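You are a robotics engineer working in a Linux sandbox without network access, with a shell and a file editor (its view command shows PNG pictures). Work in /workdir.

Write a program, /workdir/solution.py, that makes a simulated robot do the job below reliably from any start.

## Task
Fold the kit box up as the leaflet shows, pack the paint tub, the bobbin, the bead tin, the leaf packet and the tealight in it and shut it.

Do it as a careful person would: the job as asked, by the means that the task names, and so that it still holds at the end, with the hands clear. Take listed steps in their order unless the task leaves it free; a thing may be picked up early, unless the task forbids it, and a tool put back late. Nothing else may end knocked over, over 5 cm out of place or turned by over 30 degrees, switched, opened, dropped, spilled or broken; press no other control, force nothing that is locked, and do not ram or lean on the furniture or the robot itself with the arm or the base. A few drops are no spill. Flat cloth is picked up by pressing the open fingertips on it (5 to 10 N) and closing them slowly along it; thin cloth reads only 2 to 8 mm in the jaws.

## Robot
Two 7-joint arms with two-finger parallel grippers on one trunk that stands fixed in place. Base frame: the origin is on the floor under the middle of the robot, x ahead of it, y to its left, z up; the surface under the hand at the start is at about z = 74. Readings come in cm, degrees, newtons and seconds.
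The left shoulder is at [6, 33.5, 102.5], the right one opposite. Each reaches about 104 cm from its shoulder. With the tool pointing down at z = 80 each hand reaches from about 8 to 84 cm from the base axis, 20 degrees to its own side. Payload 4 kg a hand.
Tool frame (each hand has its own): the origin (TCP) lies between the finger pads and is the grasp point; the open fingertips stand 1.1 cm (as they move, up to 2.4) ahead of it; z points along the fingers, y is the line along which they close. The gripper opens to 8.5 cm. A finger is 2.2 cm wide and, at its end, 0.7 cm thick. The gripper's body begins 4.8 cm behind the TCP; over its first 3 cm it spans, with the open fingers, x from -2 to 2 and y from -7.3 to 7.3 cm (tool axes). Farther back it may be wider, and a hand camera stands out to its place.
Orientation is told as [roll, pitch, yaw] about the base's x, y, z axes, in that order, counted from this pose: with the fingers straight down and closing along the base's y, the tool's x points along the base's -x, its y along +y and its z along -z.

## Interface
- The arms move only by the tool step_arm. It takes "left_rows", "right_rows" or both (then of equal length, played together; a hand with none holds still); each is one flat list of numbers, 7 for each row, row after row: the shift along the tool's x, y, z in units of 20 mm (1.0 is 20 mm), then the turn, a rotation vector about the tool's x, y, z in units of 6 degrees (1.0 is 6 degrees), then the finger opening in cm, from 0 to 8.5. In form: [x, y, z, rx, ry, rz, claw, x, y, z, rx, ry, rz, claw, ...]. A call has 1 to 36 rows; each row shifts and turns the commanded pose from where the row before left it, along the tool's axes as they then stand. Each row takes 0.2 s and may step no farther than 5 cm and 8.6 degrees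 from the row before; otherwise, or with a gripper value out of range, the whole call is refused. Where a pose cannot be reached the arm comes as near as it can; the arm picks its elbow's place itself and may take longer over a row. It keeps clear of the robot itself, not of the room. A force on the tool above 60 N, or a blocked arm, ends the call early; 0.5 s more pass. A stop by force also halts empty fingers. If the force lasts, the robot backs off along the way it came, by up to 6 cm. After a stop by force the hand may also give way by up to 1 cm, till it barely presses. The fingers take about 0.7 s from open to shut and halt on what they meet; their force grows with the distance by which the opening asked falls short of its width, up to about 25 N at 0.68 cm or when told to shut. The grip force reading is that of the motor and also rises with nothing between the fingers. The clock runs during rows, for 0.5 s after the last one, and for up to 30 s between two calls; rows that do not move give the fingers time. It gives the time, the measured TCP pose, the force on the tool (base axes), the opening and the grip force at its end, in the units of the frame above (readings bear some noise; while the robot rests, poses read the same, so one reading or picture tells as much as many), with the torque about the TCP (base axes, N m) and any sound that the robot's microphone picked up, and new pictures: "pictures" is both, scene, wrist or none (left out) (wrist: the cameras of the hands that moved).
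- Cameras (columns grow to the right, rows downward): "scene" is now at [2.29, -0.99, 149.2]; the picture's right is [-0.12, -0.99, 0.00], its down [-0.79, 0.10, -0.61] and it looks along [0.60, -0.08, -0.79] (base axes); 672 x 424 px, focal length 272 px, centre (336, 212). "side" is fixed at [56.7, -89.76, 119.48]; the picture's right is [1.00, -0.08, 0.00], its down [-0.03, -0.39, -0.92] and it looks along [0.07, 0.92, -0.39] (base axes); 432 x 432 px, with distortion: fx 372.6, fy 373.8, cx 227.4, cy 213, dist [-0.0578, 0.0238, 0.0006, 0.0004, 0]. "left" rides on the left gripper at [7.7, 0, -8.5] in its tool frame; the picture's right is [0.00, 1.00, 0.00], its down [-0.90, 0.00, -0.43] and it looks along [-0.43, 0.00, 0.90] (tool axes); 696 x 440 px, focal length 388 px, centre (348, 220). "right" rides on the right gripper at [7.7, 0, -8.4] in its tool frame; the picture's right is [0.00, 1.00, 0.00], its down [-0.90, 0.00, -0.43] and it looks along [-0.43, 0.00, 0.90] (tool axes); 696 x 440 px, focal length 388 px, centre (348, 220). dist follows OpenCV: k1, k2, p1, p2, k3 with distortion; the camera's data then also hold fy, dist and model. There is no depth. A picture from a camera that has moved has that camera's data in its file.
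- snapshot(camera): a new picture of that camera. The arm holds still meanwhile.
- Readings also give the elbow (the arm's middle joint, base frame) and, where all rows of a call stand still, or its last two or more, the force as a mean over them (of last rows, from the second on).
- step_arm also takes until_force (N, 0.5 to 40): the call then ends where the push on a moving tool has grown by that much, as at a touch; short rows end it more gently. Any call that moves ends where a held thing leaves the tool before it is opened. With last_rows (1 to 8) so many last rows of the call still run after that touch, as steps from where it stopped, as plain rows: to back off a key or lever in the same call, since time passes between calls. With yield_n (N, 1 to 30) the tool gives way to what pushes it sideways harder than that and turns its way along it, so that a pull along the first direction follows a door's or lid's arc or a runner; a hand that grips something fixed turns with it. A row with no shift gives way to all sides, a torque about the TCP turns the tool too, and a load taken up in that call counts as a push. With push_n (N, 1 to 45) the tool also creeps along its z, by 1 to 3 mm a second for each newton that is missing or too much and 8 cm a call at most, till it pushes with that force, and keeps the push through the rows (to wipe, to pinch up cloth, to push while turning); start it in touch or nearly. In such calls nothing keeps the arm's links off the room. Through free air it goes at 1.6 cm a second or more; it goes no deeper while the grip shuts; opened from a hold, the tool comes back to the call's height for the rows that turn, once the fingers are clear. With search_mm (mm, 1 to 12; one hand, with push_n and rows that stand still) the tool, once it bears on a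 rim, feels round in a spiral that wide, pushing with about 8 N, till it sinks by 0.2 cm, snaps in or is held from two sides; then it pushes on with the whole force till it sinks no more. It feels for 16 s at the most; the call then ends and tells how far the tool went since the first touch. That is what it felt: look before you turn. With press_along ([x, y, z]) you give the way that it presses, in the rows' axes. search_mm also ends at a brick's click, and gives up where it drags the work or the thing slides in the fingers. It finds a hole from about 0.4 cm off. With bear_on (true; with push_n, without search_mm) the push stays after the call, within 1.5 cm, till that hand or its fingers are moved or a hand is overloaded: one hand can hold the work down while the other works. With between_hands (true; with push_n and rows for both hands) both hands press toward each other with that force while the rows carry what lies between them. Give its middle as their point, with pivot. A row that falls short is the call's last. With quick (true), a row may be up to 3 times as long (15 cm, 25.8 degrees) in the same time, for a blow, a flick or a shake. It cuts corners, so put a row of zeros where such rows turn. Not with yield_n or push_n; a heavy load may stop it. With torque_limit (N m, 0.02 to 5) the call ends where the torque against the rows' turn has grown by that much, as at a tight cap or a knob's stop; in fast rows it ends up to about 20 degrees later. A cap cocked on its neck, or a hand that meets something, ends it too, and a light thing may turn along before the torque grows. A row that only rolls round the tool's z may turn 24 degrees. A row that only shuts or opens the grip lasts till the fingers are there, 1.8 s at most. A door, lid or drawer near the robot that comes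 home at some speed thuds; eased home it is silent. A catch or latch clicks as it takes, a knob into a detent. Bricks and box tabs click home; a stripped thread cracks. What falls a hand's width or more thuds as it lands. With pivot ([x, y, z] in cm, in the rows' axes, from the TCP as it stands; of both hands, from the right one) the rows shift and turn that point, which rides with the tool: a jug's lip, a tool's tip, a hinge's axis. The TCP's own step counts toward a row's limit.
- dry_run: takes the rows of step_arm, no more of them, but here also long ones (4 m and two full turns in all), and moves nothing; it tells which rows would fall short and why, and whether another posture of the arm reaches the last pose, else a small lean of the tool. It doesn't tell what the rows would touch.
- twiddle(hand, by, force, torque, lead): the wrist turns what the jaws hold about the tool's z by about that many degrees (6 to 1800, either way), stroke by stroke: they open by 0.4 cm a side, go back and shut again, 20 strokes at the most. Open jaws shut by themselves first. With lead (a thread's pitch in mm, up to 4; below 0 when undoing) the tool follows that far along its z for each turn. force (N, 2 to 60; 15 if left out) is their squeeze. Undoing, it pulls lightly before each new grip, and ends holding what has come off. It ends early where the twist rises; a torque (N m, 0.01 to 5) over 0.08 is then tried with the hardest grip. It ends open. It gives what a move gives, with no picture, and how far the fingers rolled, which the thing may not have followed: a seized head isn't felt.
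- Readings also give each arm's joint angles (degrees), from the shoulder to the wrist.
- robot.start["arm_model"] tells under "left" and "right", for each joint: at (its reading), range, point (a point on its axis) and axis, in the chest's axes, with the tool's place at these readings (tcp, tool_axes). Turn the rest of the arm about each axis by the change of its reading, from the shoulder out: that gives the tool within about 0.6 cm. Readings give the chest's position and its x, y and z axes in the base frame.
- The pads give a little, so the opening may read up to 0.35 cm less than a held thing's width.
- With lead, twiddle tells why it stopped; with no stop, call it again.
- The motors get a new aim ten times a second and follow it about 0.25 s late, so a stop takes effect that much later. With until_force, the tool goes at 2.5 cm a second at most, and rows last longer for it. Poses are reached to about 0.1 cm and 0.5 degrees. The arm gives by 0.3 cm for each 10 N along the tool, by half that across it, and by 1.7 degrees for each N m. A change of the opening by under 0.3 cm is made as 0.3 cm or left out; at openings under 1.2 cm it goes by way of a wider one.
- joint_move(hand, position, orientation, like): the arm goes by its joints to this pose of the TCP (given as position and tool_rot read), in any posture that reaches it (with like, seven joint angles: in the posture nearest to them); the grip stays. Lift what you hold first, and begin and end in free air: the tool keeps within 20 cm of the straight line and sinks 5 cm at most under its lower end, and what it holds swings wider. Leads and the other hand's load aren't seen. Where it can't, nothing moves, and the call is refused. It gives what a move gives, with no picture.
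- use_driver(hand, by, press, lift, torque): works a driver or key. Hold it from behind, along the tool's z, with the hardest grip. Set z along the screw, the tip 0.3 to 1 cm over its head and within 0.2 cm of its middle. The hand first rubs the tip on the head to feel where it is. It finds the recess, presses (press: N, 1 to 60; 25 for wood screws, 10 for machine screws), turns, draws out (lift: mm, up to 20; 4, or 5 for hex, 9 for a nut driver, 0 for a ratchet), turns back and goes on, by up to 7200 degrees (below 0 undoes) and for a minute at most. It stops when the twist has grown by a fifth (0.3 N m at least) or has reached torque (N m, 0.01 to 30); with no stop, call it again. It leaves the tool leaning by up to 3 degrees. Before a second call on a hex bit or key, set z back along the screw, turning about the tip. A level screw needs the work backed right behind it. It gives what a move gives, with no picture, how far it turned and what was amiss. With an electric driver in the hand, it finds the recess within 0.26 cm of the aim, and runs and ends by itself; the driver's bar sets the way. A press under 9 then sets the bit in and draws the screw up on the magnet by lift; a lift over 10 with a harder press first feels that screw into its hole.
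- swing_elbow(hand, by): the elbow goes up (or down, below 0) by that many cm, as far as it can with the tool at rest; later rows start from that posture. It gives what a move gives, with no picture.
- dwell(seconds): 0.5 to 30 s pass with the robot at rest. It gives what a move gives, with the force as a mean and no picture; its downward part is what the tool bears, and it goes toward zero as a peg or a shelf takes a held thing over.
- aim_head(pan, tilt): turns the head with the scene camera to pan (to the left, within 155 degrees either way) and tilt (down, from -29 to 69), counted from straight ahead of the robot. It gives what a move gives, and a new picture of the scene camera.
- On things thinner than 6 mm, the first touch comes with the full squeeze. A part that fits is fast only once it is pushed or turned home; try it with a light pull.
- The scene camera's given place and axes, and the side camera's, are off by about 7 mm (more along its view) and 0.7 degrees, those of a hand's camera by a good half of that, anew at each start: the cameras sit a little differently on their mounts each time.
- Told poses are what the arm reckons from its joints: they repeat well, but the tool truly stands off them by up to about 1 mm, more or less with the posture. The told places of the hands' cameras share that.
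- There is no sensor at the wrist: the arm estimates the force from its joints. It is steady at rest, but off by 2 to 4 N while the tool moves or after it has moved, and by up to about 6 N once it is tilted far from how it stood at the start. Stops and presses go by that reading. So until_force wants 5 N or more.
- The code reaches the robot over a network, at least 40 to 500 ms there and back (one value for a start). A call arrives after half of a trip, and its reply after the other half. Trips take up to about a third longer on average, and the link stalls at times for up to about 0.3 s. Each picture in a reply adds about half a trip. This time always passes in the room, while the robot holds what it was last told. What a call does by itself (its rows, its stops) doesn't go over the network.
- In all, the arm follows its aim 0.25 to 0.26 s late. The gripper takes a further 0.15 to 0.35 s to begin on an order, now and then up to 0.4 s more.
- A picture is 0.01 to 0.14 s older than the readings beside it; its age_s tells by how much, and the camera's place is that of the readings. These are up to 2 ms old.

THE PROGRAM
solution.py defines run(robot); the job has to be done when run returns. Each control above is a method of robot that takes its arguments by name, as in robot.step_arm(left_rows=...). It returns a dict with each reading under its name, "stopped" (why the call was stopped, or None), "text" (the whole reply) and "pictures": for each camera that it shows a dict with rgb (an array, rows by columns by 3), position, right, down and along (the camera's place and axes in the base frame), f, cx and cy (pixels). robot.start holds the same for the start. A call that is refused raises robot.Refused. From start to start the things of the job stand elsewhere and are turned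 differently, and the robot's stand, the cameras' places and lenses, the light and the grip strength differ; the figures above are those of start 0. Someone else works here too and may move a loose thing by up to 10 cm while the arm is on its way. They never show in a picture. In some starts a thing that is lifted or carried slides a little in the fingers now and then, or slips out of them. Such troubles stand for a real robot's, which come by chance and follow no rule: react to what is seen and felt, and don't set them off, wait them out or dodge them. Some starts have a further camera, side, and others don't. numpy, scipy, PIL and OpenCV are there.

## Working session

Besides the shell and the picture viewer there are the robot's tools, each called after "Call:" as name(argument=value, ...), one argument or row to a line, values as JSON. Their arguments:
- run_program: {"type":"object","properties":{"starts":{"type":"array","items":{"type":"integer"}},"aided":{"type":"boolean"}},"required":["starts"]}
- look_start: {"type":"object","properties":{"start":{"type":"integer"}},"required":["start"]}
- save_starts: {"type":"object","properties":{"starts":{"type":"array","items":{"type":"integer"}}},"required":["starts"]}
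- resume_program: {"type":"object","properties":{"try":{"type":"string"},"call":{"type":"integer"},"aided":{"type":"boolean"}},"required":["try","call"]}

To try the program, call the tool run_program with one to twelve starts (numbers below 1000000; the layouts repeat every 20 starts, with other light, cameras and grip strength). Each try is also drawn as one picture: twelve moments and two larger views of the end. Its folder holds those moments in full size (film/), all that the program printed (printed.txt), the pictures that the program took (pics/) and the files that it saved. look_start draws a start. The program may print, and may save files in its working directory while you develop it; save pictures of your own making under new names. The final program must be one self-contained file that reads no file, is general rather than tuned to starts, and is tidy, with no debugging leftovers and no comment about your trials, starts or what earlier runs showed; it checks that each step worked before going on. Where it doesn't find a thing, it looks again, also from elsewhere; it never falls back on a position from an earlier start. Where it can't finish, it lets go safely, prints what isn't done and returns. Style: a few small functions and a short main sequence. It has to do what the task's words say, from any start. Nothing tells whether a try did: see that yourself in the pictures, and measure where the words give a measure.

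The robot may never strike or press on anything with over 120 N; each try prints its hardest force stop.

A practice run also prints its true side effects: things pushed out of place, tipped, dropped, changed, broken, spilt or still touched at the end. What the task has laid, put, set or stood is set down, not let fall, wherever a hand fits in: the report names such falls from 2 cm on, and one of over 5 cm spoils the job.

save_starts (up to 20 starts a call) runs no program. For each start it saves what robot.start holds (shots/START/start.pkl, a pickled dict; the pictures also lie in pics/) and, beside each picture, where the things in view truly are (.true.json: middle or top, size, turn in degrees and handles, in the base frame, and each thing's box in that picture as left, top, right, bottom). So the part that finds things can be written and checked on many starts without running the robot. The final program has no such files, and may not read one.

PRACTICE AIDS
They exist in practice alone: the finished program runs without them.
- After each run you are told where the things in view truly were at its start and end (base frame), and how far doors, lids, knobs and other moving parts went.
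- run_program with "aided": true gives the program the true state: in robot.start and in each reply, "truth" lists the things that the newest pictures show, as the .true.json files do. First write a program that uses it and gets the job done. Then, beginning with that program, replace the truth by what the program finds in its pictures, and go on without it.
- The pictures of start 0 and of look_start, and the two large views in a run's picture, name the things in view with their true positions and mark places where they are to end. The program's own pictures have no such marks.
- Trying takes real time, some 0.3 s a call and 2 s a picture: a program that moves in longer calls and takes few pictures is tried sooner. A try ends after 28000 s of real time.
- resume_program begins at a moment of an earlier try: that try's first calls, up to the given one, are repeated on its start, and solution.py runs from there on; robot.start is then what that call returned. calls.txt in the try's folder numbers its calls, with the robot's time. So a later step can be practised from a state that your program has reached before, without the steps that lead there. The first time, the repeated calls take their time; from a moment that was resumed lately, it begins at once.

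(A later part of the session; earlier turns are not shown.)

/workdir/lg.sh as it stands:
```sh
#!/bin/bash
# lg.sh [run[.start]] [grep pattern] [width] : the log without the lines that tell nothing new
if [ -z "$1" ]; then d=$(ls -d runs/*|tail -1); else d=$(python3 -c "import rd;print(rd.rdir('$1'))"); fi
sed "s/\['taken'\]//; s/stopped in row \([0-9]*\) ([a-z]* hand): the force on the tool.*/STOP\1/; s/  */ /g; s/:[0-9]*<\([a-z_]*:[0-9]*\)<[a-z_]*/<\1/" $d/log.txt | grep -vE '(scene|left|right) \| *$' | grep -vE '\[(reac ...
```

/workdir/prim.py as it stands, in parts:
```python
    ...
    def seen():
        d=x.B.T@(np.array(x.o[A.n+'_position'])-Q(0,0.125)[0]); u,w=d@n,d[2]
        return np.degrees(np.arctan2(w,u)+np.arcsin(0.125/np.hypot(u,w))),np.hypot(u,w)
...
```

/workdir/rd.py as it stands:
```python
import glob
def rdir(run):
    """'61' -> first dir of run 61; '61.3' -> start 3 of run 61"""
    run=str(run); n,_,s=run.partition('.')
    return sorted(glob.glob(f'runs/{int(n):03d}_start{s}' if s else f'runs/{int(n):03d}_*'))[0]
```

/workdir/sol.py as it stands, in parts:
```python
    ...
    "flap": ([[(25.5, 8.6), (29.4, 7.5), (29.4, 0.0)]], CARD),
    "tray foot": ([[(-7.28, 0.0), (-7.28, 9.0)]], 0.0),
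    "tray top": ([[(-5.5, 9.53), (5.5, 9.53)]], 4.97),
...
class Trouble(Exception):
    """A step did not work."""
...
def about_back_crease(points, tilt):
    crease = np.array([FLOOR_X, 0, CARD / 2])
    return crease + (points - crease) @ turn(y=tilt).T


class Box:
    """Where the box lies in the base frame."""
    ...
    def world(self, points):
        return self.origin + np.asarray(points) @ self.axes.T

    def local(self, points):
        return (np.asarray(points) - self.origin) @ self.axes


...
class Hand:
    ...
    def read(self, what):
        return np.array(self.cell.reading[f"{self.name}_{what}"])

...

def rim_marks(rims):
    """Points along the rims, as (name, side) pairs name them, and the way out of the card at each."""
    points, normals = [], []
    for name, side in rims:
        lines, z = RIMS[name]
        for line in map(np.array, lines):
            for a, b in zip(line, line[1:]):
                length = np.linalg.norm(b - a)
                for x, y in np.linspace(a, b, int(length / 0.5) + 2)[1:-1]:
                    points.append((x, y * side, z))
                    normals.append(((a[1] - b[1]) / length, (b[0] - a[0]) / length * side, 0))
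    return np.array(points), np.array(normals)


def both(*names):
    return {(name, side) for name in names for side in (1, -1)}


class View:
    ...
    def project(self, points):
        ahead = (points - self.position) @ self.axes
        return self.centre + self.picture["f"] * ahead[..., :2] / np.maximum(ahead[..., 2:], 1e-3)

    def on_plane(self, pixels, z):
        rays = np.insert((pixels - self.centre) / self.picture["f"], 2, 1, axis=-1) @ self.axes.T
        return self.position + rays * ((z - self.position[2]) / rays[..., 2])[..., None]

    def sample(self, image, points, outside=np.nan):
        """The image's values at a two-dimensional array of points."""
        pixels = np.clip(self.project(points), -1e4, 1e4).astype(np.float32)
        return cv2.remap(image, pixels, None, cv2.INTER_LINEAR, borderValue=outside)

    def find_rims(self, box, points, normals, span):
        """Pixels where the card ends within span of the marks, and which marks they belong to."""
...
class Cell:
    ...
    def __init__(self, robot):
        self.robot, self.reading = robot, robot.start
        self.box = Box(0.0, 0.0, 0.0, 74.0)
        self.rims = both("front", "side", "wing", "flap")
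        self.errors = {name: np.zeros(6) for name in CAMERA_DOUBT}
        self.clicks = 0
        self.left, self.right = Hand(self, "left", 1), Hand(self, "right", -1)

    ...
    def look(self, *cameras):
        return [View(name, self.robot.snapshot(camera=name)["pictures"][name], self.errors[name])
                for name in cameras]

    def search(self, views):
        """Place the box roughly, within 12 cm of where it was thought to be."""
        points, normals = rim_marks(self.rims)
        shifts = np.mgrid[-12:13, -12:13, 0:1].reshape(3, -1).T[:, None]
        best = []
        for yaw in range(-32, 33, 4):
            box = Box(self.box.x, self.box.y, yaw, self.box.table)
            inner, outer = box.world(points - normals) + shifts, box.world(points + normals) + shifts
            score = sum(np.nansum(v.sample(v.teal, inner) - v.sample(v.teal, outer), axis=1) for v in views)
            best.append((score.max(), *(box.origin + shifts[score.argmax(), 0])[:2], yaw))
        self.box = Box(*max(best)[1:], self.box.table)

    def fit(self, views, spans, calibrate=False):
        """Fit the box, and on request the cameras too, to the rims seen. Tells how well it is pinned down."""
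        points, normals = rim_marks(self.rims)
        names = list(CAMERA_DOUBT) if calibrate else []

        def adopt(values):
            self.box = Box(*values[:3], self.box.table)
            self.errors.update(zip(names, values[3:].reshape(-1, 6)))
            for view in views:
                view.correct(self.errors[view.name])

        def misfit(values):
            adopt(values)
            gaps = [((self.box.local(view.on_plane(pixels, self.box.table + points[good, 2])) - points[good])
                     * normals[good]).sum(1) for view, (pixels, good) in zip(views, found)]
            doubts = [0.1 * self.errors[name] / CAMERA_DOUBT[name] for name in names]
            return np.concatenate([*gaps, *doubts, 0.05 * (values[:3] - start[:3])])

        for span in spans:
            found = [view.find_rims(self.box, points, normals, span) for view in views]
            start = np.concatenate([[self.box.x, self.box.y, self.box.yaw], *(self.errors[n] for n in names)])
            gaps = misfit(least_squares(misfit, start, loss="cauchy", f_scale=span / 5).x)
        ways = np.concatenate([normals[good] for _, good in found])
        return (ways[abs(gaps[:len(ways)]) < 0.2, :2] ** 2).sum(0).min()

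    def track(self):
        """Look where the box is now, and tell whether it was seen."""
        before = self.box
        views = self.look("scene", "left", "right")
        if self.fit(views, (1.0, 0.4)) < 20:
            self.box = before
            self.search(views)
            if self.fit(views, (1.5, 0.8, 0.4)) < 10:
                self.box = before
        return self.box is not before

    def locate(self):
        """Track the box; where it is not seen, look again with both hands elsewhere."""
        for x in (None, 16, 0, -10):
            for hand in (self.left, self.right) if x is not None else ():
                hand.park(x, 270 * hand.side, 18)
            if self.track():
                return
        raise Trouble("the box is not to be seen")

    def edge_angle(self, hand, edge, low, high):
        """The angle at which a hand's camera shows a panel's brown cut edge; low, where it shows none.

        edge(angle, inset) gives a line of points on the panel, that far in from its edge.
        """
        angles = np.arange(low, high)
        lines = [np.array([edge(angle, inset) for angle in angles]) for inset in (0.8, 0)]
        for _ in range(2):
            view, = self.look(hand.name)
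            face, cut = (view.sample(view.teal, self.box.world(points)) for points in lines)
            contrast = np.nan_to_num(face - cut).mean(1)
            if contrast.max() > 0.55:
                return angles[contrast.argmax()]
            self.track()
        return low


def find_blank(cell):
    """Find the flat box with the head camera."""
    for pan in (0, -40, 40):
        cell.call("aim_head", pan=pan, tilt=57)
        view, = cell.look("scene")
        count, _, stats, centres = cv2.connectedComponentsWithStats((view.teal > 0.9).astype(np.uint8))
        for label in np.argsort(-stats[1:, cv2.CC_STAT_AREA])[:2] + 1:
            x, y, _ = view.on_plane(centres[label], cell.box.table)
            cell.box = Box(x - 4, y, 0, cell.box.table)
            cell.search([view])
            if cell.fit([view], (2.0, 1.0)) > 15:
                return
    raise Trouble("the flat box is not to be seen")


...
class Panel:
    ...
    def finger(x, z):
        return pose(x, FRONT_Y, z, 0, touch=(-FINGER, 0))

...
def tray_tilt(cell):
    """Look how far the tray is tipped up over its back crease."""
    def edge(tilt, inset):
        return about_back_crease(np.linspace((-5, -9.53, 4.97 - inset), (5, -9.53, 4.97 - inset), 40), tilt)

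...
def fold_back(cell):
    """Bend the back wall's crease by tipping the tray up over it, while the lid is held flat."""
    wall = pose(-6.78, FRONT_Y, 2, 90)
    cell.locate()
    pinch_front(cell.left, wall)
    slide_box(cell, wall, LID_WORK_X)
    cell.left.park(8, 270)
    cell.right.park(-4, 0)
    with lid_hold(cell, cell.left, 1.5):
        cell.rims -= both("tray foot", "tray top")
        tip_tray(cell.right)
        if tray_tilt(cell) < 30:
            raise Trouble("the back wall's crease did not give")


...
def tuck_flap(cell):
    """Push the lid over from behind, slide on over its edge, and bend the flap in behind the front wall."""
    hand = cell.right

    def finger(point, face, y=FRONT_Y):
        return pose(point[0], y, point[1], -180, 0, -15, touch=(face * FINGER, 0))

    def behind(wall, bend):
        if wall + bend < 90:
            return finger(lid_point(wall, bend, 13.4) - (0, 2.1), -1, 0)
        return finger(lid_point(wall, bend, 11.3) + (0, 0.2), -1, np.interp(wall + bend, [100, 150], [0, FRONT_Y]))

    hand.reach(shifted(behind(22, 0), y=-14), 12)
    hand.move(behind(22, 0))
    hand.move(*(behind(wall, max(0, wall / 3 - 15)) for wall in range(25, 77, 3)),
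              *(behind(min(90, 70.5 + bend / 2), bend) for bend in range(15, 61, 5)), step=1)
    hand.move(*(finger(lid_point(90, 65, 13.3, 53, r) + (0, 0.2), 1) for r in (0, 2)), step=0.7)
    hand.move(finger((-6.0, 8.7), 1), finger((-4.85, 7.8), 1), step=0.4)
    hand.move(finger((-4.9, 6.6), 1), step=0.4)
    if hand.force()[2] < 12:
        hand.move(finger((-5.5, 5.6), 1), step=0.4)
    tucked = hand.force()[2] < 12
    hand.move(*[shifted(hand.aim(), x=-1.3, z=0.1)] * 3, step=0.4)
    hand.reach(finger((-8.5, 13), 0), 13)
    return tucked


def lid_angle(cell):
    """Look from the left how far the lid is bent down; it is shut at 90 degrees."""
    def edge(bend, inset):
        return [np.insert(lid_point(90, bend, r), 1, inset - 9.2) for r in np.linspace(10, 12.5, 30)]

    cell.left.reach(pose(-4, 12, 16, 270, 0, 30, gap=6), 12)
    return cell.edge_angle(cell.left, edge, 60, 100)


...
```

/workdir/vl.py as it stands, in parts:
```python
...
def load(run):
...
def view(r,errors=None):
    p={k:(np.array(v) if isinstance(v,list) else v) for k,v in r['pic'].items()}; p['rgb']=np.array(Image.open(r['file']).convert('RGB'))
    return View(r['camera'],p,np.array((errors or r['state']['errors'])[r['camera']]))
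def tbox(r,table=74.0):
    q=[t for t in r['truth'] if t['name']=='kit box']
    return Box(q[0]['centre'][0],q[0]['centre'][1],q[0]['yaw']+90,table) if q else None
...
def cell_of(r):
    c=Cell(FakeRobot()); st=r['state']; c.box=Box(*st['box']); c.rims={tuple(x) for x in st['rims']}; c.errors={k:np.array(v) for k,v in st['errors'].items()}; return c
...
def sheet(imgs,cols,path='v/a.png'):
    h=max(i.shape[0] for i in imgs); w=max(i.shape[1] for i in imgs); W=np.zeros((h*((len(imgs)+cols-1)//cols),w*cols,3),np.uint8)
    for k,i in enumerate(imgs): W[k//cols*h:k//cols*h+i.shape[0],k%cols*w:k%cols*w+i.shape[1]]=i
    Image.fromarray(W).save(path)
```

```bash
cd /workdir && cat > x/v5.py <<'E'
import sys; sys.path.insert(0,'.')
from vl import *
ims=[]
for run,call in (('71.5',284),('71.12',280)):
    R=load(run); i=[k for k,r in enumerate(R) if r['call']==call][0]
    tb=[tbox(q) for q in R[i:i+3] if tbox(q)][0]
    print([t for t in R[i]['truth'] if t['name']=='kit box'])
    for r in R[i:i+3]:
        v=view(r); P,N=rim_marks(both('tray foot','tray top'))
        px,good=v.find_rims(tb,P,N,1.0)
        off=((tb.local(v.on_plane(px,74+P[good,2]))-P[good])*N[good]).sum(1)
        for ax,sg in((0,-1),(1,1),(1,-1)):
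            m=N[good][:,ax]*sg>0.5
            print(run,r['camera'],ax,sg,m.sum(),np.median(off[m]) if m.any() else None)
        c=v.project(tb.world([-3,0,2])); S=3 if r['camera']=='scene' else 1
        im=cv2.resize(v.rgb,None,fx=S,fy=S,interpolation=cv2.INTER_CUBIC)
        for p in v.project(tb.world(P)): cv2.circle(im,tuple(((p+.5)*S).astype(int).tolist()),1,(255,0,0),-1)
        for p in px: cv2.circle(im,tuple(((p+.5)*S).astype(int).tolist()),1,(255,255,0),-1)
        if S>1:
            c=(c*S).astype(int); im=im[max(c[1]-220,0):c[1]+220,max(c[0]-250,0):c[0]+250]
        ims.append(im[:,:696])
sheet(ims,3)
E
python3 x/v5.py
```

```text
[{'name': 'kit box', 'centre': [45.2, -13.6, 74.1], 'size': [19.3, 14.3, 0.3], 'yaw': -90.0, 'tilt': 0, 'foot_top_z': [74.0, 74.3]}]
71.5 scene 0 -1 36 -0.5945912048242965
71.5 scene 1 1 22 -0.12419867385537309
71.5 scene 1 -1 22 0.15227194541039957
71.5 left 0 -1 15 -0.29597175958757216
71.5 left 1 1 22 0.10964200461679852
71.5 left 1 -1 0 None
71.5 right 0 -1 3 0.5754341622745196
71.5 right 1 1 11 0.09093655918906762
71.5 right 1 -1 21 0.03336616950922533
[{'name': 'kit box', 'centre': [45.5, -8.1, 74.1], 'size': [19.3, 14.3, 0.3], 'yaw': -90.0, 'tilt': 0, 'foot_top_z': [74.0, 74.3]}]
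71.12 scene 0 -1 36 -0.42380551900907815
71.12 scene 1 1 22 0.010319356130675139
71.12 scene 1 -1 22 0.004014886924899486
71.12 left 0 -1 29 -0.2621746545114396
71.12 left 1 1 22 0.10123675894291928
71.12 left 1 -1 0 None
71.12 right 0 -1 3 0.6338009211141022
71.12 right 1 1 2 -0.14323938316442053
71.12 right 1 -1 22 0.009517223090526272
```

View /workdir/v/a.png

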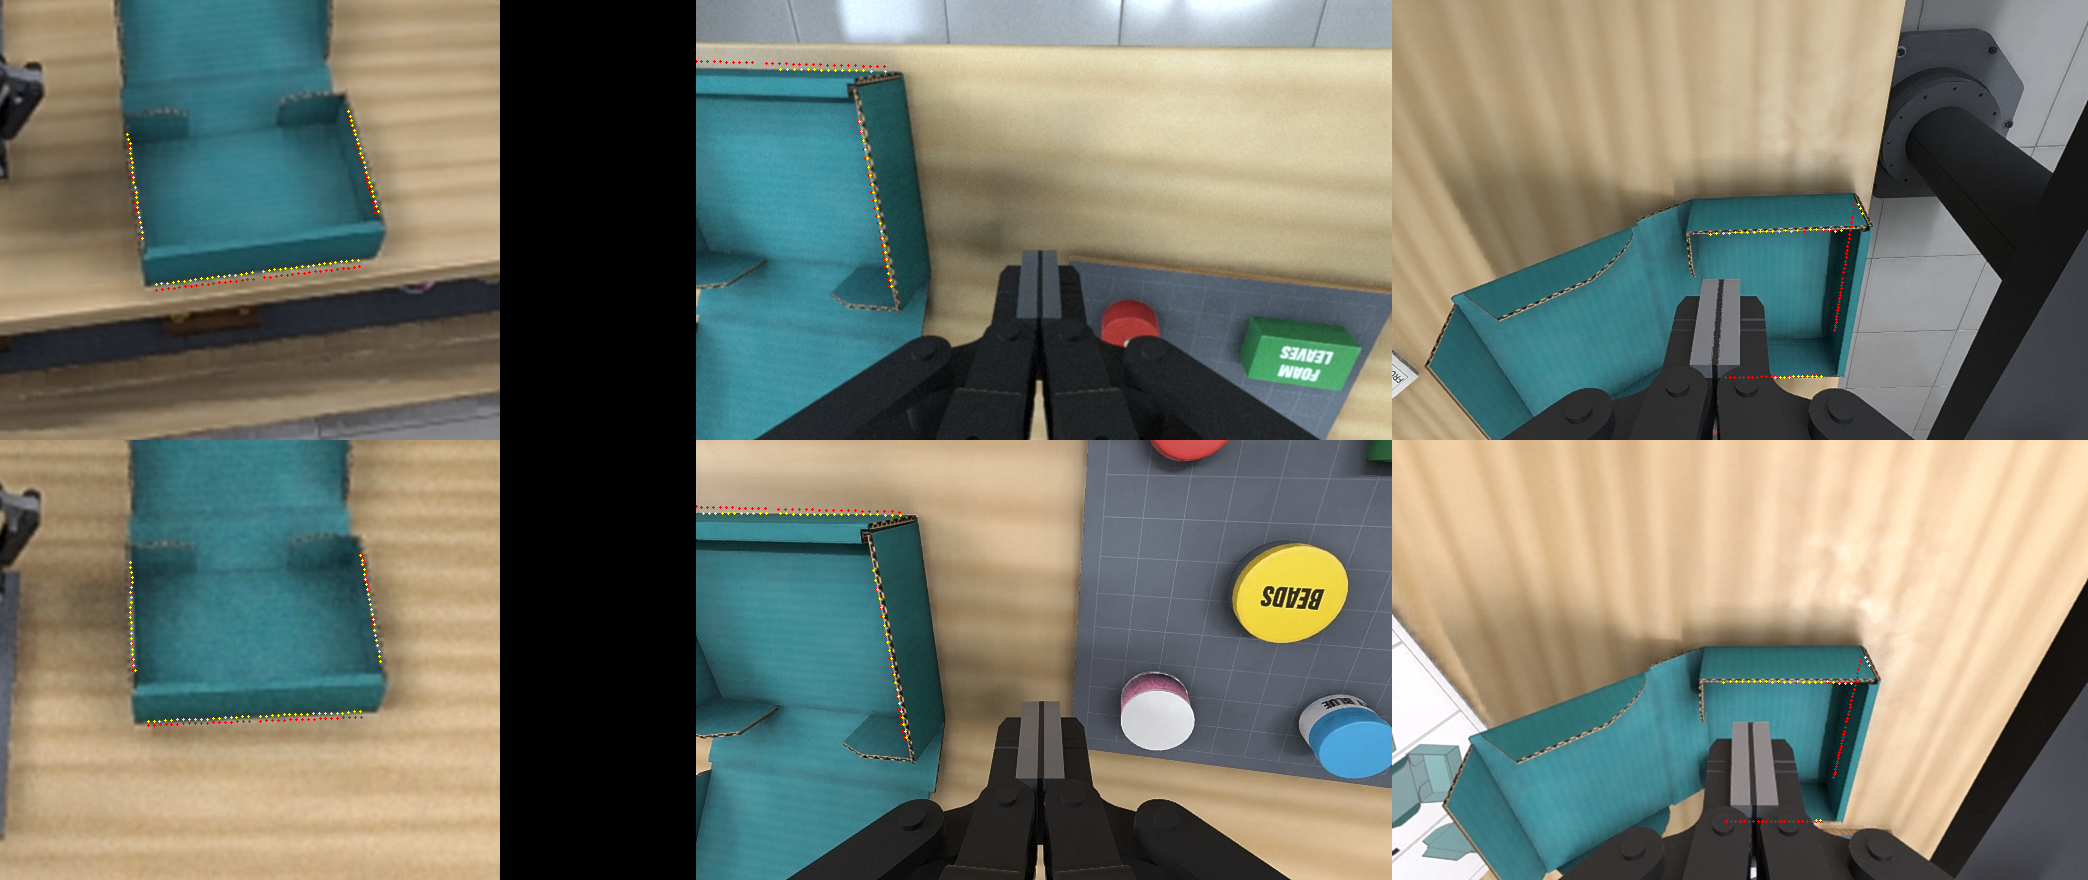

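```bash
cd /workdir && ./lg.sh 71.5 '.' 210 | sed -n '/==== shut_box/,$p'; ./lg.sh 71.12 '.' 210 | sed -n '/==== shut_box/,$p'
```

```text
==== shut_box (after call 372) RS=89 RFE=90 RBE=88 LS=89 LFE=90 LBE=89 FW=90 WT=82 IW=97 BW=36 LID=-1 FL=57 RW=90 LW=89
#377 824s [reach<held_down:413] L(-7.41,8.26,6.04) F(1,1,1) | box(-0.53,0.09) y-0.4 
#378 826s [press<held_down:414] L(-7.46,8.25,5.52) e(0.2,-0.2,-0.4) F(-2,1,20) | WT=84 IW=95 box(-0.43,0.09) y-0.4 
#382 830s [reach<tuck_flap:900] R(25.27,-14.04,4.85) F(3,-1,1) o(-2,2,22) | WT=85 IW=94 box(-0.54,0.08) y-0.4 
#383 832s [tuck_flap:901<shut_box:929] R(25.36,-0.01,4.73) F(3,-2,-1) o(-2,2,22) | 
#384 840s [tuck_flap:902<shut_box:929] R(4.79,1.16,15.81) e(6.3,-3.3,4.8) F(2,-0,0) o(-2,2,22) | IW=93 LID=15 
#385 844s [tuck_flap:902<shut_box:929] R(-1.46,4.62,11.06) F(2,-0,0) o(-2,2,22) | LBE=90 WT=86 LID=57 
#386 847s [tuck_flap:904<shut_box:929] R(-7.86,4.46,10.17) F(3,-0,1) o(-2,2,22) | LID=64 
#387 850s [tuck_flap:905<shut_box:929] R(-6.47,4.50,7.73) e(-0.5,0.0,-0.1) F(-7,-2,4) o(2,2,22) | IW=92 LID=76 FL=108 box(-0.14,0.17) y0.6 
#388 851s [tuck_flap:906<shut_box:929] R(-6.56,4.51,6.48) e(-0.5,0.0,-0.1) F(-7,-1,3) o(2,2,23) | WT=88 LID=81 FL=104 box(0.26,0.37) y2.6 
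#389 853s [tuck_flap:908<shut_box:929] R(-6.83,4.49,5.50) F(-2,-2,2) o(2,2,23) | LID=84 FL=98 box(0.36,0.37) y2.6 
#390 855s [tuck_flap:910<shut_box:929] R(-7.89,4.54,5.55) F(3,-1,0) o(1,2,23) | FL=92 
#391 857s [reach<tuck_flap:911] R(-8.21,4.51,12.99) e(0.3,0.0,-0.0) F(2,-1,-0) o(1,2,23) | box(0.26,0.37) y2.6 
#394 862s [reach:195<shut_box:931] R(-3.51,-0.05,7.99) F(3,0,-1) o(2,-1,0) | RW=89 
#395 865s [touch:187<shut_box:932] R(-3.58,0.07,5.18) F(1,-1,4) | LID=92 LW=88 FL=87 
#396 868s [reach<park:210] R(7.95,-18.99,15.92) F(2,0,2) | RBE=90 
#403 0s [edge_angle<wrap:1093] left | box(-0.54,0.12) y-0.6 
SEEN edge_angle lid_angle.<locals>.edge 90
==== done (after call 403) RS=89 RFE=90 RBE=90 LS=89 LFE=90 LBE=90 FW=90 WT=88 IW=92 BW=36 LID=92 FL=87 RW=89 LW=88
runs/071_start5 403 880.9 s snapshot 11:50:43
==== shut_box (after call 358) RS=89 RFE=90 RBE=87 LS=88 LFE=90 LBE=89 FW=90 WT=83 IW=98 BW=36 LID=-1 FL=56 RW=90 LW=89
#363 790s [reach<held_down:413] L(-7.50,8.24,6.15) F(0,-4,2) | box(-0.38,-0.02) y-0.7 
#364 792s [press<held_down:414] L(-7.42,8.28,5.41) e(0.2,-0.2,-0.5) F(-2,-3,20) | IW=96 
#366 0s [track<held_down:415] left | WT=84 
#368 797s [reach<tuck_flap:900] R(25.29,-13.93,4.80) F(1,1,0) o(-3,-2,23) | LFE=91 FW=90 box(-0.25,0.01) y-0.8 
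#369 799s [tuck_flap:901<shut_box:929] R(25.18,-0.00,4.82) F(1,-0,-0) o(-3,-3,22) | 
#370 807s [tuck_flap:902<shut_box:929] R(4.76,0.93,15.85) e(6.3,-3.5,4.8) F(4,-0,0) o(-3,-2,22) | IW=94 LID=17 
#371 810s [tuck_flap:902<shut_box:929] R(-1.43,4.42,11.12) F(3,-0,2) o(-2,-2,22) | LBE=90 WT=85 LID=57 
#372 813s [tuck_flap:904<shut_box:929] R(-7.88,4.48,10.04) F(2,0,0) o(-2,-2,22) | RFE=91 LID=64 
#373 816s [tuck_flap:905<shut_box:929] R(-6.49,4.46,7.76) e(-0.5,-0.0,-0.0) F(-8,-0,4) o(-2,-2,22) | LID=75 FL=109 
#374 817s [tuck_flap:906<shut_box:929] R(-6.38,4.50,6.53) e(-0.4,-0.0,-0.1) F(-7,-0,2) o(0,-3,21) | LFE=90 RFE=90 FW=89 WT=87 IW=92 LID=79 FL=105 box(0.46,0.30) y2.2 
#375 819s [tuck_flap:908<shut_box:929] R(-6.73,4.51,5.51) F(-3,-0,2) o(0,-2,23) | LID=83 FL=99 
#376 821s [tuck_flap:910<shut_box:929] R(-7.79,4.54,5.63) F(3,0,-0) o(0,-2,23) | FL=92 
#378 824s [release<held_down:422] L(-7.34,8.43,10.44) e(-0.0,0.1,-1.0) F(-1,-2,0) | box(0.26,0.40) y2.2 
#380 828s [reach:195<shut_box:931] R(-3.53,-0.04,7.92) F(-1,-0,0) o(-1,0,0) | RW=89 
#381 831s [touch:187<shut_box:932] R(-3.53,0.03,5.23) F(-1,1,2) | LID=92 FL=87 
#382 835s [reach<park:210] R(8.11,-19.04,15.93) F(2,2,-2) | RBE=90 
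SEEN edge_angle lid_angle.<locals>.edge 90
==== done (after call 385) RS=89 RFE=90 RBE=90 LS=88 LFE=90 LBE=90 FW=89 WT=87 IW=92 BW=36 LID=92 FL=87 RW=89 LW=89
runs/071_start12 385 845.2 s snapshot 11:50:44
```

```bash
cd /workdir && ./lg.sh 71.10 '.' 190 | sed -n '/==== pack_goods/,/==== shut/p'; cat runs/071_start10/printed.txt | head; ls runs/071_start10
```

```text
==== pack_goods (after call 282) RS=89 RFE=90 RBE=89 LS=89 LFE=90 LBE=88 FW=89 WT=84 IW=96 BW=37 LID=1 FL=56 RW=90 LW=89
#283 638s [reach<park:210] R(8.01,-18.92,15.94) F(-0,-0,1) | box(-0.36,-0.07) y0.2 
#288 644s [carry:853<pack_goods:873] L(15.61,34.99,5.32) F(-1,-1,1) g5.96 | 
#289 646s [touch<carry:854] L(15.59,35.03,2.24) F(-1,-0,1) g5.96 | 
#290 648s [grip<carry:856] L(15.63,34.99,1.91) F(-0,-0,2) g3.6 | 
#291 649s [carry:861<pack_goods:873] L(15.59,34.99,7.89) F(0,-1,0) g3.6 | 
#292 653s [carry:861<pack_goods:873] L(-1.32,17.02,7.80) F(1,-2,0) g3.6 | 
#293 655s [carry:861<pack_goods:873] L(-1.37,6.16,7.95) F(-1,-1,0) g3.6 | 
#294 658s [touch<carry:862] L(-1.20,6.11,1.67) F(-1,-1,1) g3.6 | 
#295 660s [grip<carry:863] L(-1.16,6.12,1.80) F(-1,-1,2) g4.24 | 
#296 662s [pack_goods:874] L(-1.21,6.14,11.00) F(-0,-2,2) g4.24 | 
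#303 669s [carry:853<pack_goods:873] L(15.71,24.94,4.26) F(-1,-0,0) g6.44 | 
#304 671s [touch<carry:854] L(15.71,25.01,1.81) F(-0,-0,1) g6.44 | 
#305 673s [grip<carry:856] L(15.96,25.11,1.41) F(-1,-0,2) g3.96 | 
#306 674s [carry:861<pack_goods:873] L(15.67,25.00,7.43) F(-1,-0,-0) g3.96 | 
#307 677s [carry:861<pack_goods:873] L(3.29,17.03,7.34) F(-0,-1,1) g3.96 | 
#308 680s [carry:861<pack_goods:873] L(3.20,-2.73,7.57) F(0,-1,-0) g3.96 | 
#309 683s [touch<carry:862] L(3.34,-2.76,1.17) F(-1,-1,0) g3.96 | 
#310 684s [grip<carry:863] L(3.30,-2.74,1.25) F(-1,-1,0) g4.6 | 
#311 687s [pack_goods:874] L(3.29,-2.69,10.99) F(-1,-1,-0) g4.6 | 
#321 704s [carry:853<pack_goods:873] L(8.14,29.98,3.98) F(-0,-1,1) g7.04 | 
#322 706s [touch<carry:854] L(8.12,29.93,1.68) F(-1,-1,1) g7.04 | 
#323 707s [grip<carry:856] L(8.21,29.94,1.17) F(0,-0,1) g4.6 | 
#324 709s [carry:861<pack_goods:873] L(8.04,30.02,7.34) F(0,0,0) g4.6 | 
#325 711s [carry:861<pack_goods:873] L(3.01,17.06,7.35) F(-1,-0,-1) g4.6 | 
#326 714s [carry:861<pack_goods:873] L(2.95,3.65,7.37) F(-0,-1,0) g4.6 | 
#327 717s [touch<carry:862] L(3.08,3.64,1.23) F(-1,-1,1) g4.6 | 
#328 718s [grip<carry:863] L(3.13,3.57,1.38) F(-1,-1,1) g5.28 | 
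#329 720s [pack_goods:874] L(3.12,3.73,11.05) F(-0,-0,0) g5.28 | 
#339 735s [pack_goods:874] L(0.79,34.86,11.07) F(0,-1,1) g6.08 | 
#344 740s [carry:853<pack_goods:873] L(2.74,30.14,3.52) F(-0,-1,2) g6.04 | 
#345 741s [touch<carry:854] L(2.70,30.15,1.54) F(-0,-2,1) g6.04 | 
#346 743s [grip<carry:856] L(2.70,30.10,1.14) F(-0,-2,2) g3.52 | 
#347 744s [carry:861<pack_goods:873] L(2.66,30.35,7.08) F(0,-1,1) g3.52 | 
#348 748s [carry:861<pack_goods:873] L(-1.94,16.92,7.10) F(-0,-2,-0) g3.52 | 
#349 750s [carry:861<pack_goods:873] L(-1.98,0.01,7.14) F(-1,-0,1) g3.52 | 
#350 754s [touch<carry:862] L(-1.84,-0.05,1.03) F(0,-2,-0) g3.52 | 
#351 755s [grip<carry:863] L(-1.86,-0.05,1.13) F(0,-2,0) g4.24 | 
#352 757s [pack_goods:874] L(-1.90,-0.03,11.05) F(-0,-1,0) g4.24 | 
#362 772s [carry:853<pack_goods:873] L(0.81,24.49,3.43) F(-1,-1,1) g6.24 | 
#363 773s [touch<carry:854] L(0.75,24.52,1.48) F(0,-2,-0) g6.24 | 
#364 775s [grip<carry:856] L(0.71,24.36,1.19) F(-2,-2,4) g3.76 | 
#365 776s [carry:861<pack_goods:873] L(0.77,24.62,7.09) F(-1,-1,1) g3.76 | 
#366 778s [carry:861<pack_goods:873] L(-0.76,17.02,7.14) F(-0,-1,1) g3.76 | 
#367 781s [carry:861<pack_goods:873] L(-0.72,-6.21,7.31) e(-0.0,-0.1,0.2) F(-0,-2,-1) g3.76 | 
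#368 785s [touch<carry:862] L(-0.71,-6.08,0.86) F(-1,-2,1) g3.76 | 
#369 786s [grip<carry:863] L(-0.70,-6.07,1.00) F(-0,-2,1) g4.44 | 
#370 788s [pack_goods:874] L(-0.75,-6.04,11.01) F(-0,-1,0) g4.44 | 
==== shut_box (after call 372) RS=89 RFE=90 RBE=89 LS=89 LFE=90 LBE=88 FW=89 WT=84 IW=96 BW=37 LID=1 FL=56 RW=90 LW=89
calls.txt
film
film.png
log.txt
pics
printed.txt
solution.py
state.jsonl
views.jsonl
```

```bash
cd /workdir && cat > x/v6.py <<'E'
import sys,json; sys.path.insert(0,'.')
import rd,numpy as np
for run in sys.argv[1:]:
    last={}; print(run)
    for l in open(rd.rdir(run)+'/views.jsonl'):
        r=json.loads(l)
        for t in r['truth']:
            if 'centre' in t and 'now' not in t and t['name']!='kit box':
                c=np.array(t['centre']); n=t['name']
                if n in last and np.abs(c-last[n]).max()>0.4: print('  ',r['call'],r['chain'][-2:],n,last[n],'->',c,t.get('yaw'),t.get('tilt'))
                last[n]=c
E
python3 x/v6.py 71.1 71.5 71.10 71.12 | cut -c1-170
```

```text
71.1
71.5
   307 ['find_good:815', 'pack_goods:870'] paint tub [69.4 21.3 76.4] -> [44.4 -7.4 75.8] -92.0 0
   322 ['find_good:815', 'pack_goods:870'] bobbin [69.2 11.3 76.1] -> [ 48.9 -16.3  75.5] -92.0 0
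   337 ['find_good:815', 'pack_goods:870'] bead tin [61.8 16.4 76. ] -> [48.7 -9.9 75.4] -92.0 0
   356 ['find_good:815', 'pack_goods:870'] leaf packet [54.4 21.6 75.9] -> [ 44.  -13.5  75.3] -179.0 0
   371 ['find_good:815', 'pack_goods:870'] tealight [54.2 11.1 76.4] -> [ 45.1 -19.8  75.8] -92.0 0
   399 ['lid_angle', 'shut_box'] bobbin [ 48.9 -16.3  75.5] -> [ 49.8 -15.9  75.5] -89.0 0
   399 ['lid_angle', 'shut_box'] bead tin [48.7 -9.9 75.4] -> [49.3 -9.4 75.4] -88.0 0
   399 ['lid_angle', 'shut_box'] leaf packet [ 44.  -13.5  75.3] -> [ 44.7 -13.3  75.3] -176.0 0
   399 ['lid_angle', 'shut_box'] tealight [ 45.1 -19.8  75.8] -> [ 46.1 -19.5  75.8] -89.0 0
71.10
   297 ['find_good:815', 'pack_goods:870'] paint tub [61.6  6.5 76.4] -> [ 44.7 -22.4  75.8] -89.0 0
   312 ['find_good:815', 'pack_goods:870'] bobbin [61.7 -3.5 76.1] -> [ 49.  -31.2  75.5] -90.0 0
   330 ['find_good:815', 'pack_goods:870'] bead tin [54.1  1.4 76. ] -> [ 48.9 -24.9  75.4] -90.0 0
   338 ['carry:850', 'pack_goods:873'] leaf packet [46.6  6.4 75.9] -> [48.6  1.5 75.9] -90.0 0
   353 ['find_good:815', 'pack_goods:870'] leaf packet [48.6  1.5 75.9] -> [ 44.  -28.6  75.3] 0.0 0
   371 ['find_good:815', 'pack_goods:870'] tealight [46.7 -4.1 76.4] -> [ 45.1 -34.6  75.8] -90.0 0
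   399 ['lid_angle', 'shut_box'] bobbin [ 49.1 -31.3  75.5] -> [ 49.5 -30.9  75.5] -88.0 0
   399 ['lid_angle', 'shut_box'] tealight [ 45.2 -34.7  75.8] -> [ 45.7 -34.3  75.8] -88.0 0
71.12
   297 ['find_good:815', 'pack_goods:870'] paint tub [48.7 26.1 76.4] -> [44.4 -1.8 75.8] -91.0 0
   312 ['find_good:815', 'pack_goods:870'] bobbin [48.6 16.1 76.1] -> [ 49.2 -10.7  75.5] -92.0 0
   327 ['find_good:815', 'pack_goods:870'] bead tin [41.2 21.3 76. ] -> [48.7 -4.2 75.4] -91.0 0
   342 ['find_good:815', 'pack_goods:870'] leaf packet [33.7 26.4 75.9] -> [44.1 -8.1 75.3] -179.0 0
   357 ['find_good:815', 'pack_goods:870'] tealight [33.6 15.9 76.4] -> [ 45.3 -14.2  75.8] -92.0 0
   385 ['lid_angle', 'shut_box'] paint tub [44.4 -1.8 75.8] -> [44.6 -1.4 75.8] -89.0 0
   385 ['lid_angle', 'shut_box'] bobbin [ 49.2 -10.7  75.5] -> [ 49.8 -10.1  75.5] -90.0 0
   385 ['lid_angle', 'shut_box'] bead tin [48.7 -4.2 75.4] -> [49.1 -3.7 75.4] -89.0 0
   385 ['lid_angle', 'shut_box'] leaf packet [44.1 -8.1 75.3] -> [44.6 -7.7 75.3] -176.0 0
   385 ['lid_angle', 'shut_box'] tealight [ 45.3 -14.2  75.8] -> [ 46.  -13.7  75.8] -90.0 0
```

```bash
cd /workdir && cp sol.py sol_v2.py && python3 - <<'E'
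s=open('sol.py').read()
def rep(a,b,n=1):
    global s
    assert s.count(a)==n,(a,s.count(a))
    s=s.replace(a,b)
rep('"tray foot": ([[(-7.28, 0.0), (-7.28, 9.0)]], 0.0),','"tray foot": ([[(-6.88, 0.0), (-6.88, 9.0)]], 0.0),')
rep('''def rim_marks(rims):
    """Points along the rims, as (name, side) pairs name them, and the way out of the card at each."""''','''def rim_marks(rims, tilt):
    """Points along the rims, as (name, side) pairs name them, and the way out of the card at each."""''')
rep('    return np.array(points), np.array(normals)\n','    return about_back_crease(np.array(points), tilt), np.array(normals)\n')
rep('rim_marks(self.rims)','rim_marks(self.rims, self.tilt)',2)
rep('''        self.rims = both("front", "side", "wing", "flap")
''','''        self.rims, self.tilt = both("front", "side", "wing", "flap"), 0.0
''')
rep('def edge_angle(self, hand, edge, low, high):','def edge_angle(self, hand, edge, low, high, clear=0.55):')
rep('contrast.max() > 0.55','contrast.max() > clear')
rep('np.linspace((-5, -9.53, 4.97 - inset), (5, -9.53, 4.97 - inset), 40)','np.linspace((-5, -9.75, 4.97 - inset), (-1, -9.75, 4.97 - inset), 40)')
rep('return cell.edge_angle(cell.left, edge, 60, 100)','return cell.edge_angle(cell.left, edge, 60, 100, clear=0.35)')
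rep('finger((-4.85, 7.8), 1)','finger((-4.7, 7.8), 1)')
rep('finger((-4.9, 6.6), 1)','finger((-4.75, 6.6), 1)')
rep('finger((-6.0, 8.7), 1)','finger((-5.7, 8.7), 1)')
rep('finger((-5.5, 5.6), 1)','finger((-5.3, 5.6), 1)')
open('sol.py','w').write(s)
E
cat > x/v7.py <<'E'
import sys; sys.path.insert(0,'.')
from vl import *
ims=[]
for run in sys.argv[1:]:
    R=load(run)
    for i,r in enumerate(R):
        ch=' '.join(r['chain'])
        if 'track' in ch and 'fold_lid' in ch and r['camera']=='scene':
            vs=[view(q) for q in R[i:i+3]]; c=cell_of(r); c.fit(vs,(1,.4)); b0=c.box; o=[]
            for tilt in (36,40,44):
                c.box=Box(b0.x+4,b0.y-6,b0.yaw,b0.table); c.rims=both('tray foot','tray top'); c.tilt=tilt; c.look=lambda *a:vs
                ok=c.track(); o.append(f"{ok} {b0.local(c.box.origin)[:2]} {c.box.yaw-b0.yaw:.1f} pin{c.fit(vs,(1,.4)):.0f}")
            print(run,r['call'],*o,sep=' | ')
    c.box=b0; P,N=rim_marks(c.rims,40)
    for v in vs:
        px,good=v.find_rims(b0,P,N,1.0); cc=v.project(b0.world([3,0,2])); S=3 if v.name=='scene' else 1
        im=cv2.resize(v.rgb,None,fx=S,fy=S,interpolation=cv2.INTER_CUBIC)
        for p in v.project(b0.world(P)): cv2.circle(im,tuple(((p+.5)*S).astype(int).tolist()),1,(255,0,0),-1)
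        for p in px: cv2.circle(im,tuple(((p+.5)*S).astype(int).tolist()),1,(255,255,0),-1)
        if S>1: cc=(cc*S).astype(int); im=im[max(cc[1]-220,0):cc[1]+220,max(cc[0]-300,0):cc[0]+300]
        ims.append(im[:,:696])
sheet(ims[:6],3)
E
python3 x/v7.py 71.5 71.12 71.1 71.10
```

```text
71.5 | 207 | True [ 0.9 -0. ] 0.7 pin36 | True [-0.12 -0.12] 0.6 pin36 | True [-1.17 -0.14] 0.6 pin36
71.5 | 212 | True [1.13 0.06] 0.5 pin31 | True [ 0.11 -0.18] 0.5 pin27 | True [-0.94 -0.01] 0.4 pin25
71.5 | 247 | True [ 0.89 -0.17] 0.1 pin36 | True [-0.12 -0.39] -0.1 pin36 | True [-1.18 -0.25] 0.1 pin36
71.5 | 252 | True [ 0.97 -0.24] 0.4 pin36 | True [-0.05 -0.34] 0.3 pin36 | True [-1.1  -0.35] 0.3 pin34
71.12 | 203 | True [ 0.96 -0.05] 0.3 pin36 | True [-0.05 -0.14] 0.2 pin36 | True [-1.09 -0.07] 0.3 pin34
71.12 | 208 | True [0.99 0.05] 0.1 pin36 | True [-0.02 -0.02] 0.1 pin36 | True [-1.06  0.06] 0.1 pin30
71.12 | 243 | True [ 1.   -0.23] 0.7 pin36 | True [-0.   -0.31] 0.5 pin36 | True [-1.05 -0.21] 0.6 pin36
71.12 | 248 | True [ 1.05 -0.3 ] 0.8 pin36 | True [ 0.04 -0.44] 0.8 pin36 | True [-1.   -0.52] 0.6 pin23
71.1 | 203 | True [0.86 0.05] 0.3 pin36 | True [-0.15  0.05] 0.1 pin36 | True [-1.19  0.  ] 0.1 pin36
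71.1 | 208 | True [0.91 0.08] 0.1 pin34 | True [-0.1  -0.01] 0.1 pin36 | True [-1.15  0.04] 0.1 pin30
71.1 | 243 | True [ 1.12 -0.47] 1.6 pin36 | True [ 0.11 -0.52] 1.5 pin36 | True [-0.94 -0.54] 1.5 pin36
71.1 | 248 | True [ 0.95 -0.18] -0.0 pin36 | True [-0.06 -0.17] -0.2 pin36 | True [-1.11 -0.23] -0.2 pin36
71.10 | 203 | False [ 3.94 -6.04] 0.0 pin0 | True [-0.17 -0.04] 0.1 pin36 | True [-1.22 -0.24] 0.0 pin17
71.10 | 208 | False [ 3.96 -6.03] 0.0 pin0 | False [ 3.96 -6.03] 0.0 pin0 | False [ 3.96 -6.03] 0.0 pin0
71.10 | 243 | False [ 3.94 -6.04] 0.0 pin1 | True [-0.18 -0.12] 0.0 pin36 | True [-1.23  0.25] 0.1 pin18
71.10 | 248 | False [ 3.93 -6.04] 0.0 pin0 | True [-0.19 -0.11] -0.0 pin36 | True [-1.23 -0.39] -0.1 pin16
```

View /workdir/v/a.png

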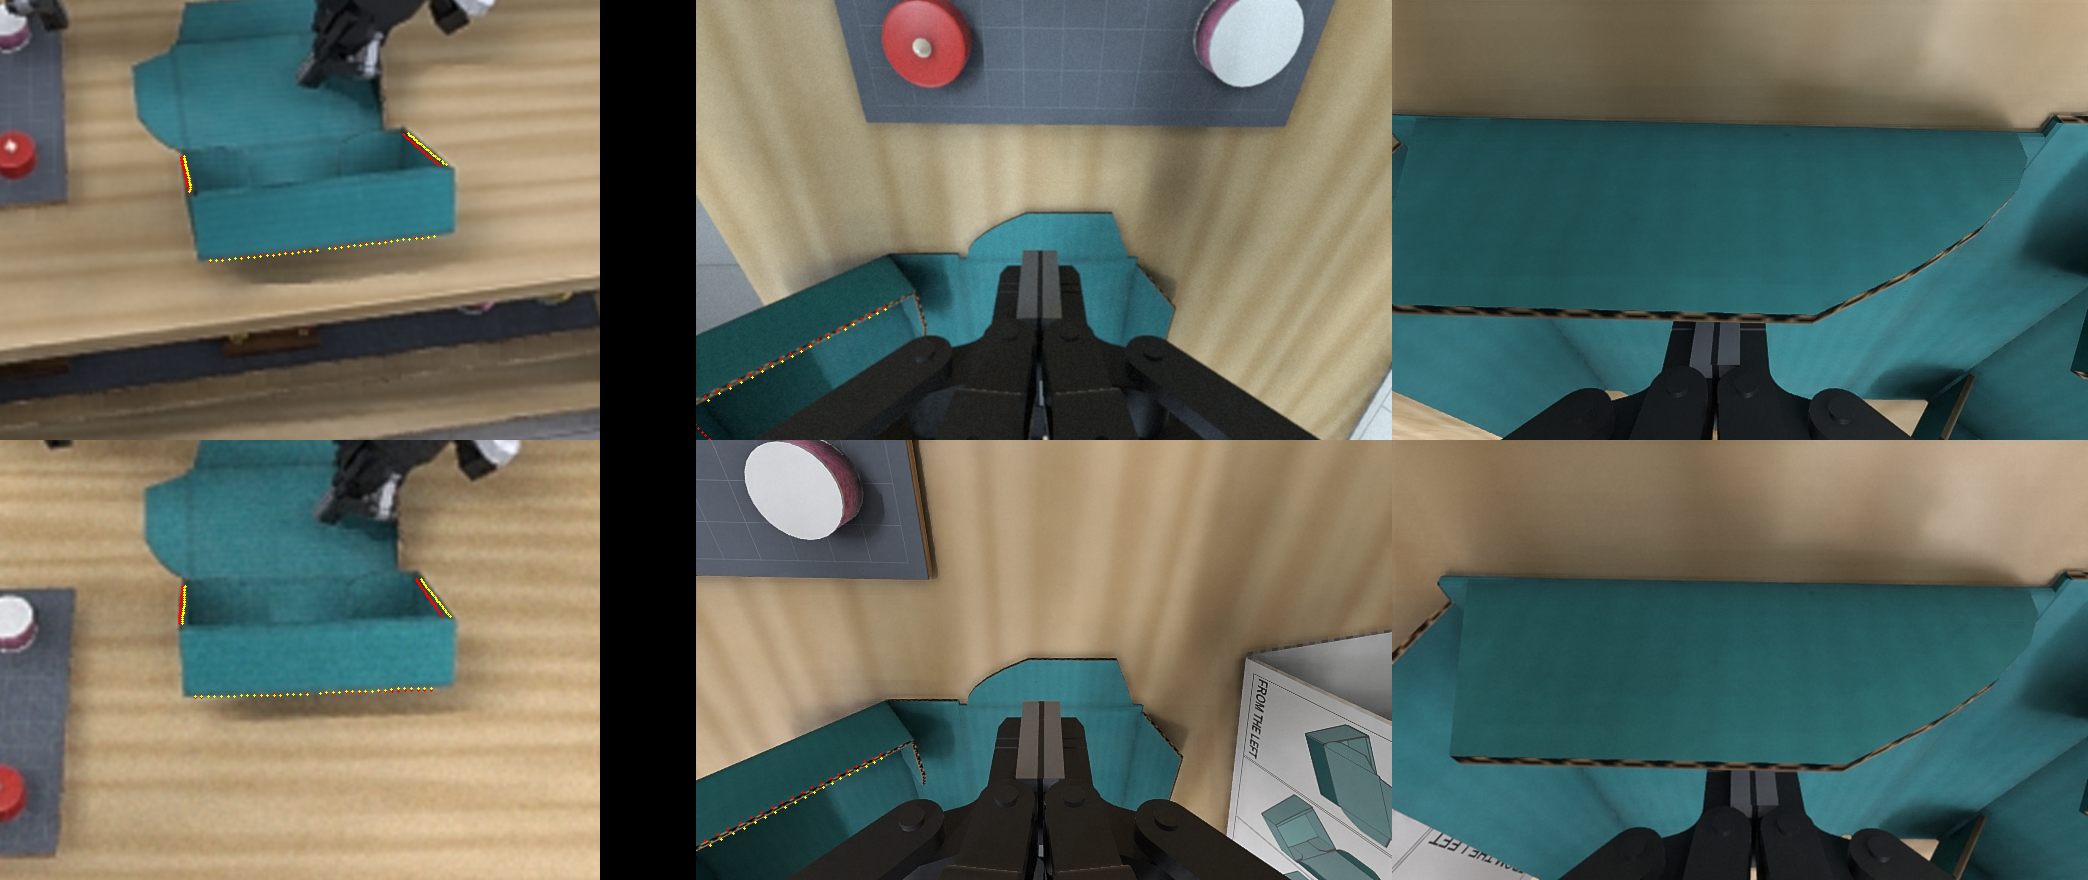

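```bash
cd /workdir && python3 - <<'E'
s=open('sol.py').read()
def rep(a,b,n=1):
    global s
    assert s.count(a)==n,(a,s.count(a))
    s=s.replace(a,b)
a=s.index('    def search(self, views):'); b=s.index('    def fit(self, views')
s=s[:a]+'''    def likely_places(self, views):
        """The few best rough places for the box, within 12 cm of where it was thought to be."""
        points, normals = rim_marks(self.rims, self.tilt)
        shifts = np.mgrid[-12:13, -12:13, 0:1].reshape(3, -1).T[:, None]
        scored, places = [], []
        for yaw in range(-32, 33, 4):
            box = Box(self.box.x, self.box.y, yaw, self.box.table)
            inner, outer = box.world(points - normals) + shifts, box.world(points + normals) + shifts
            score = sum(np.nansum(v.sample(v.teal, inner) - v.sample(v.teal, outer), axis=1) for v in views)
            scored += [(score[k], *(box.origin + shifts[k, 0])[:2], yaw) for k in score.argsort()[-40:]]
        for _, x, y, yaw in sorted(scored, reverse=True):
            if all(np.hypot(x - place.x, y - place.y) + abs(yaw - place.yaw) / 6 > 3 for place in places):
                places.append(Box(x, y, yaw, self.box.table))
        return places[:5]

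'''+s[b:]
a=s.index('    def track(self):'); b=s.index('    def locate(self):')
s=s[:a]+'''    def search(self, views, least):
        """Fit the box where it was, else wherever it fits clearly better, and tell whether it is pinned down."""
        before = self.box
        pinned, best = self.fit(views, (1.0, 0.4)), self.box
        self.box = before
        for self.box in self.likely_places(views) if pinned < 2 * least else ():
            pinned, best = max((pinned, best), (self.fit(views, (1.5, 0.8, 0.4)) - 5, self.box), key=lambda f: f[0])
        self.box = best if pinned >= least else before
        return pinned >= least

    def track(self):
        """Look where the box is now, and tell whether it was seen."""
        return self.search(self.look("scene", "left", "right"), 10)

'''+s[b:]
rep('''            cell.search([view])
            if cell.fit([view], (2.0, 1.0)) > 15:
                return
''','''            for cell.box in cell.likely_places([view]):
                if cell.fit([view], (2.0, 1.0)) > 15:
                    return
''')
rep('''        if tray_tilt(cell) < 30:
            raise Trouble("the back wall's crease did not give")
''','''        if tray_tilt(cell) < 30:
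            raise Trouble("the back wall's crease did not give")
''')
open('sol.py','w').write(s)
E
grep -n "def search" -A12 sol.py | head -20
```

```text
334:    def search(self, views, least):
335-        """Fit the box where it was, else wherever it fits clearly better, and tell whether it is pinned down."""
336-        before = self.box
337-        pinned, best = self.fit(views, (1.0, 0.4)), self.box
338-        self.box = before
339-        for self.box in self.likely_places(views) if pinned < 2 * least else ():
340-            pinned, best = max((pinned, best), (self.fit(views, (1.5, 0.8, 0.4)) - 5, self.box), key=lambda f: f[0])
341-        self.box = best if pinned >= least else before
342-        return pinned >= least
343-
344-    def track(self):
345-        """Look where the box is now, and tell whether it was seen."""
346-        return self.search(self.look("scene", "left", "right"), 10)
```

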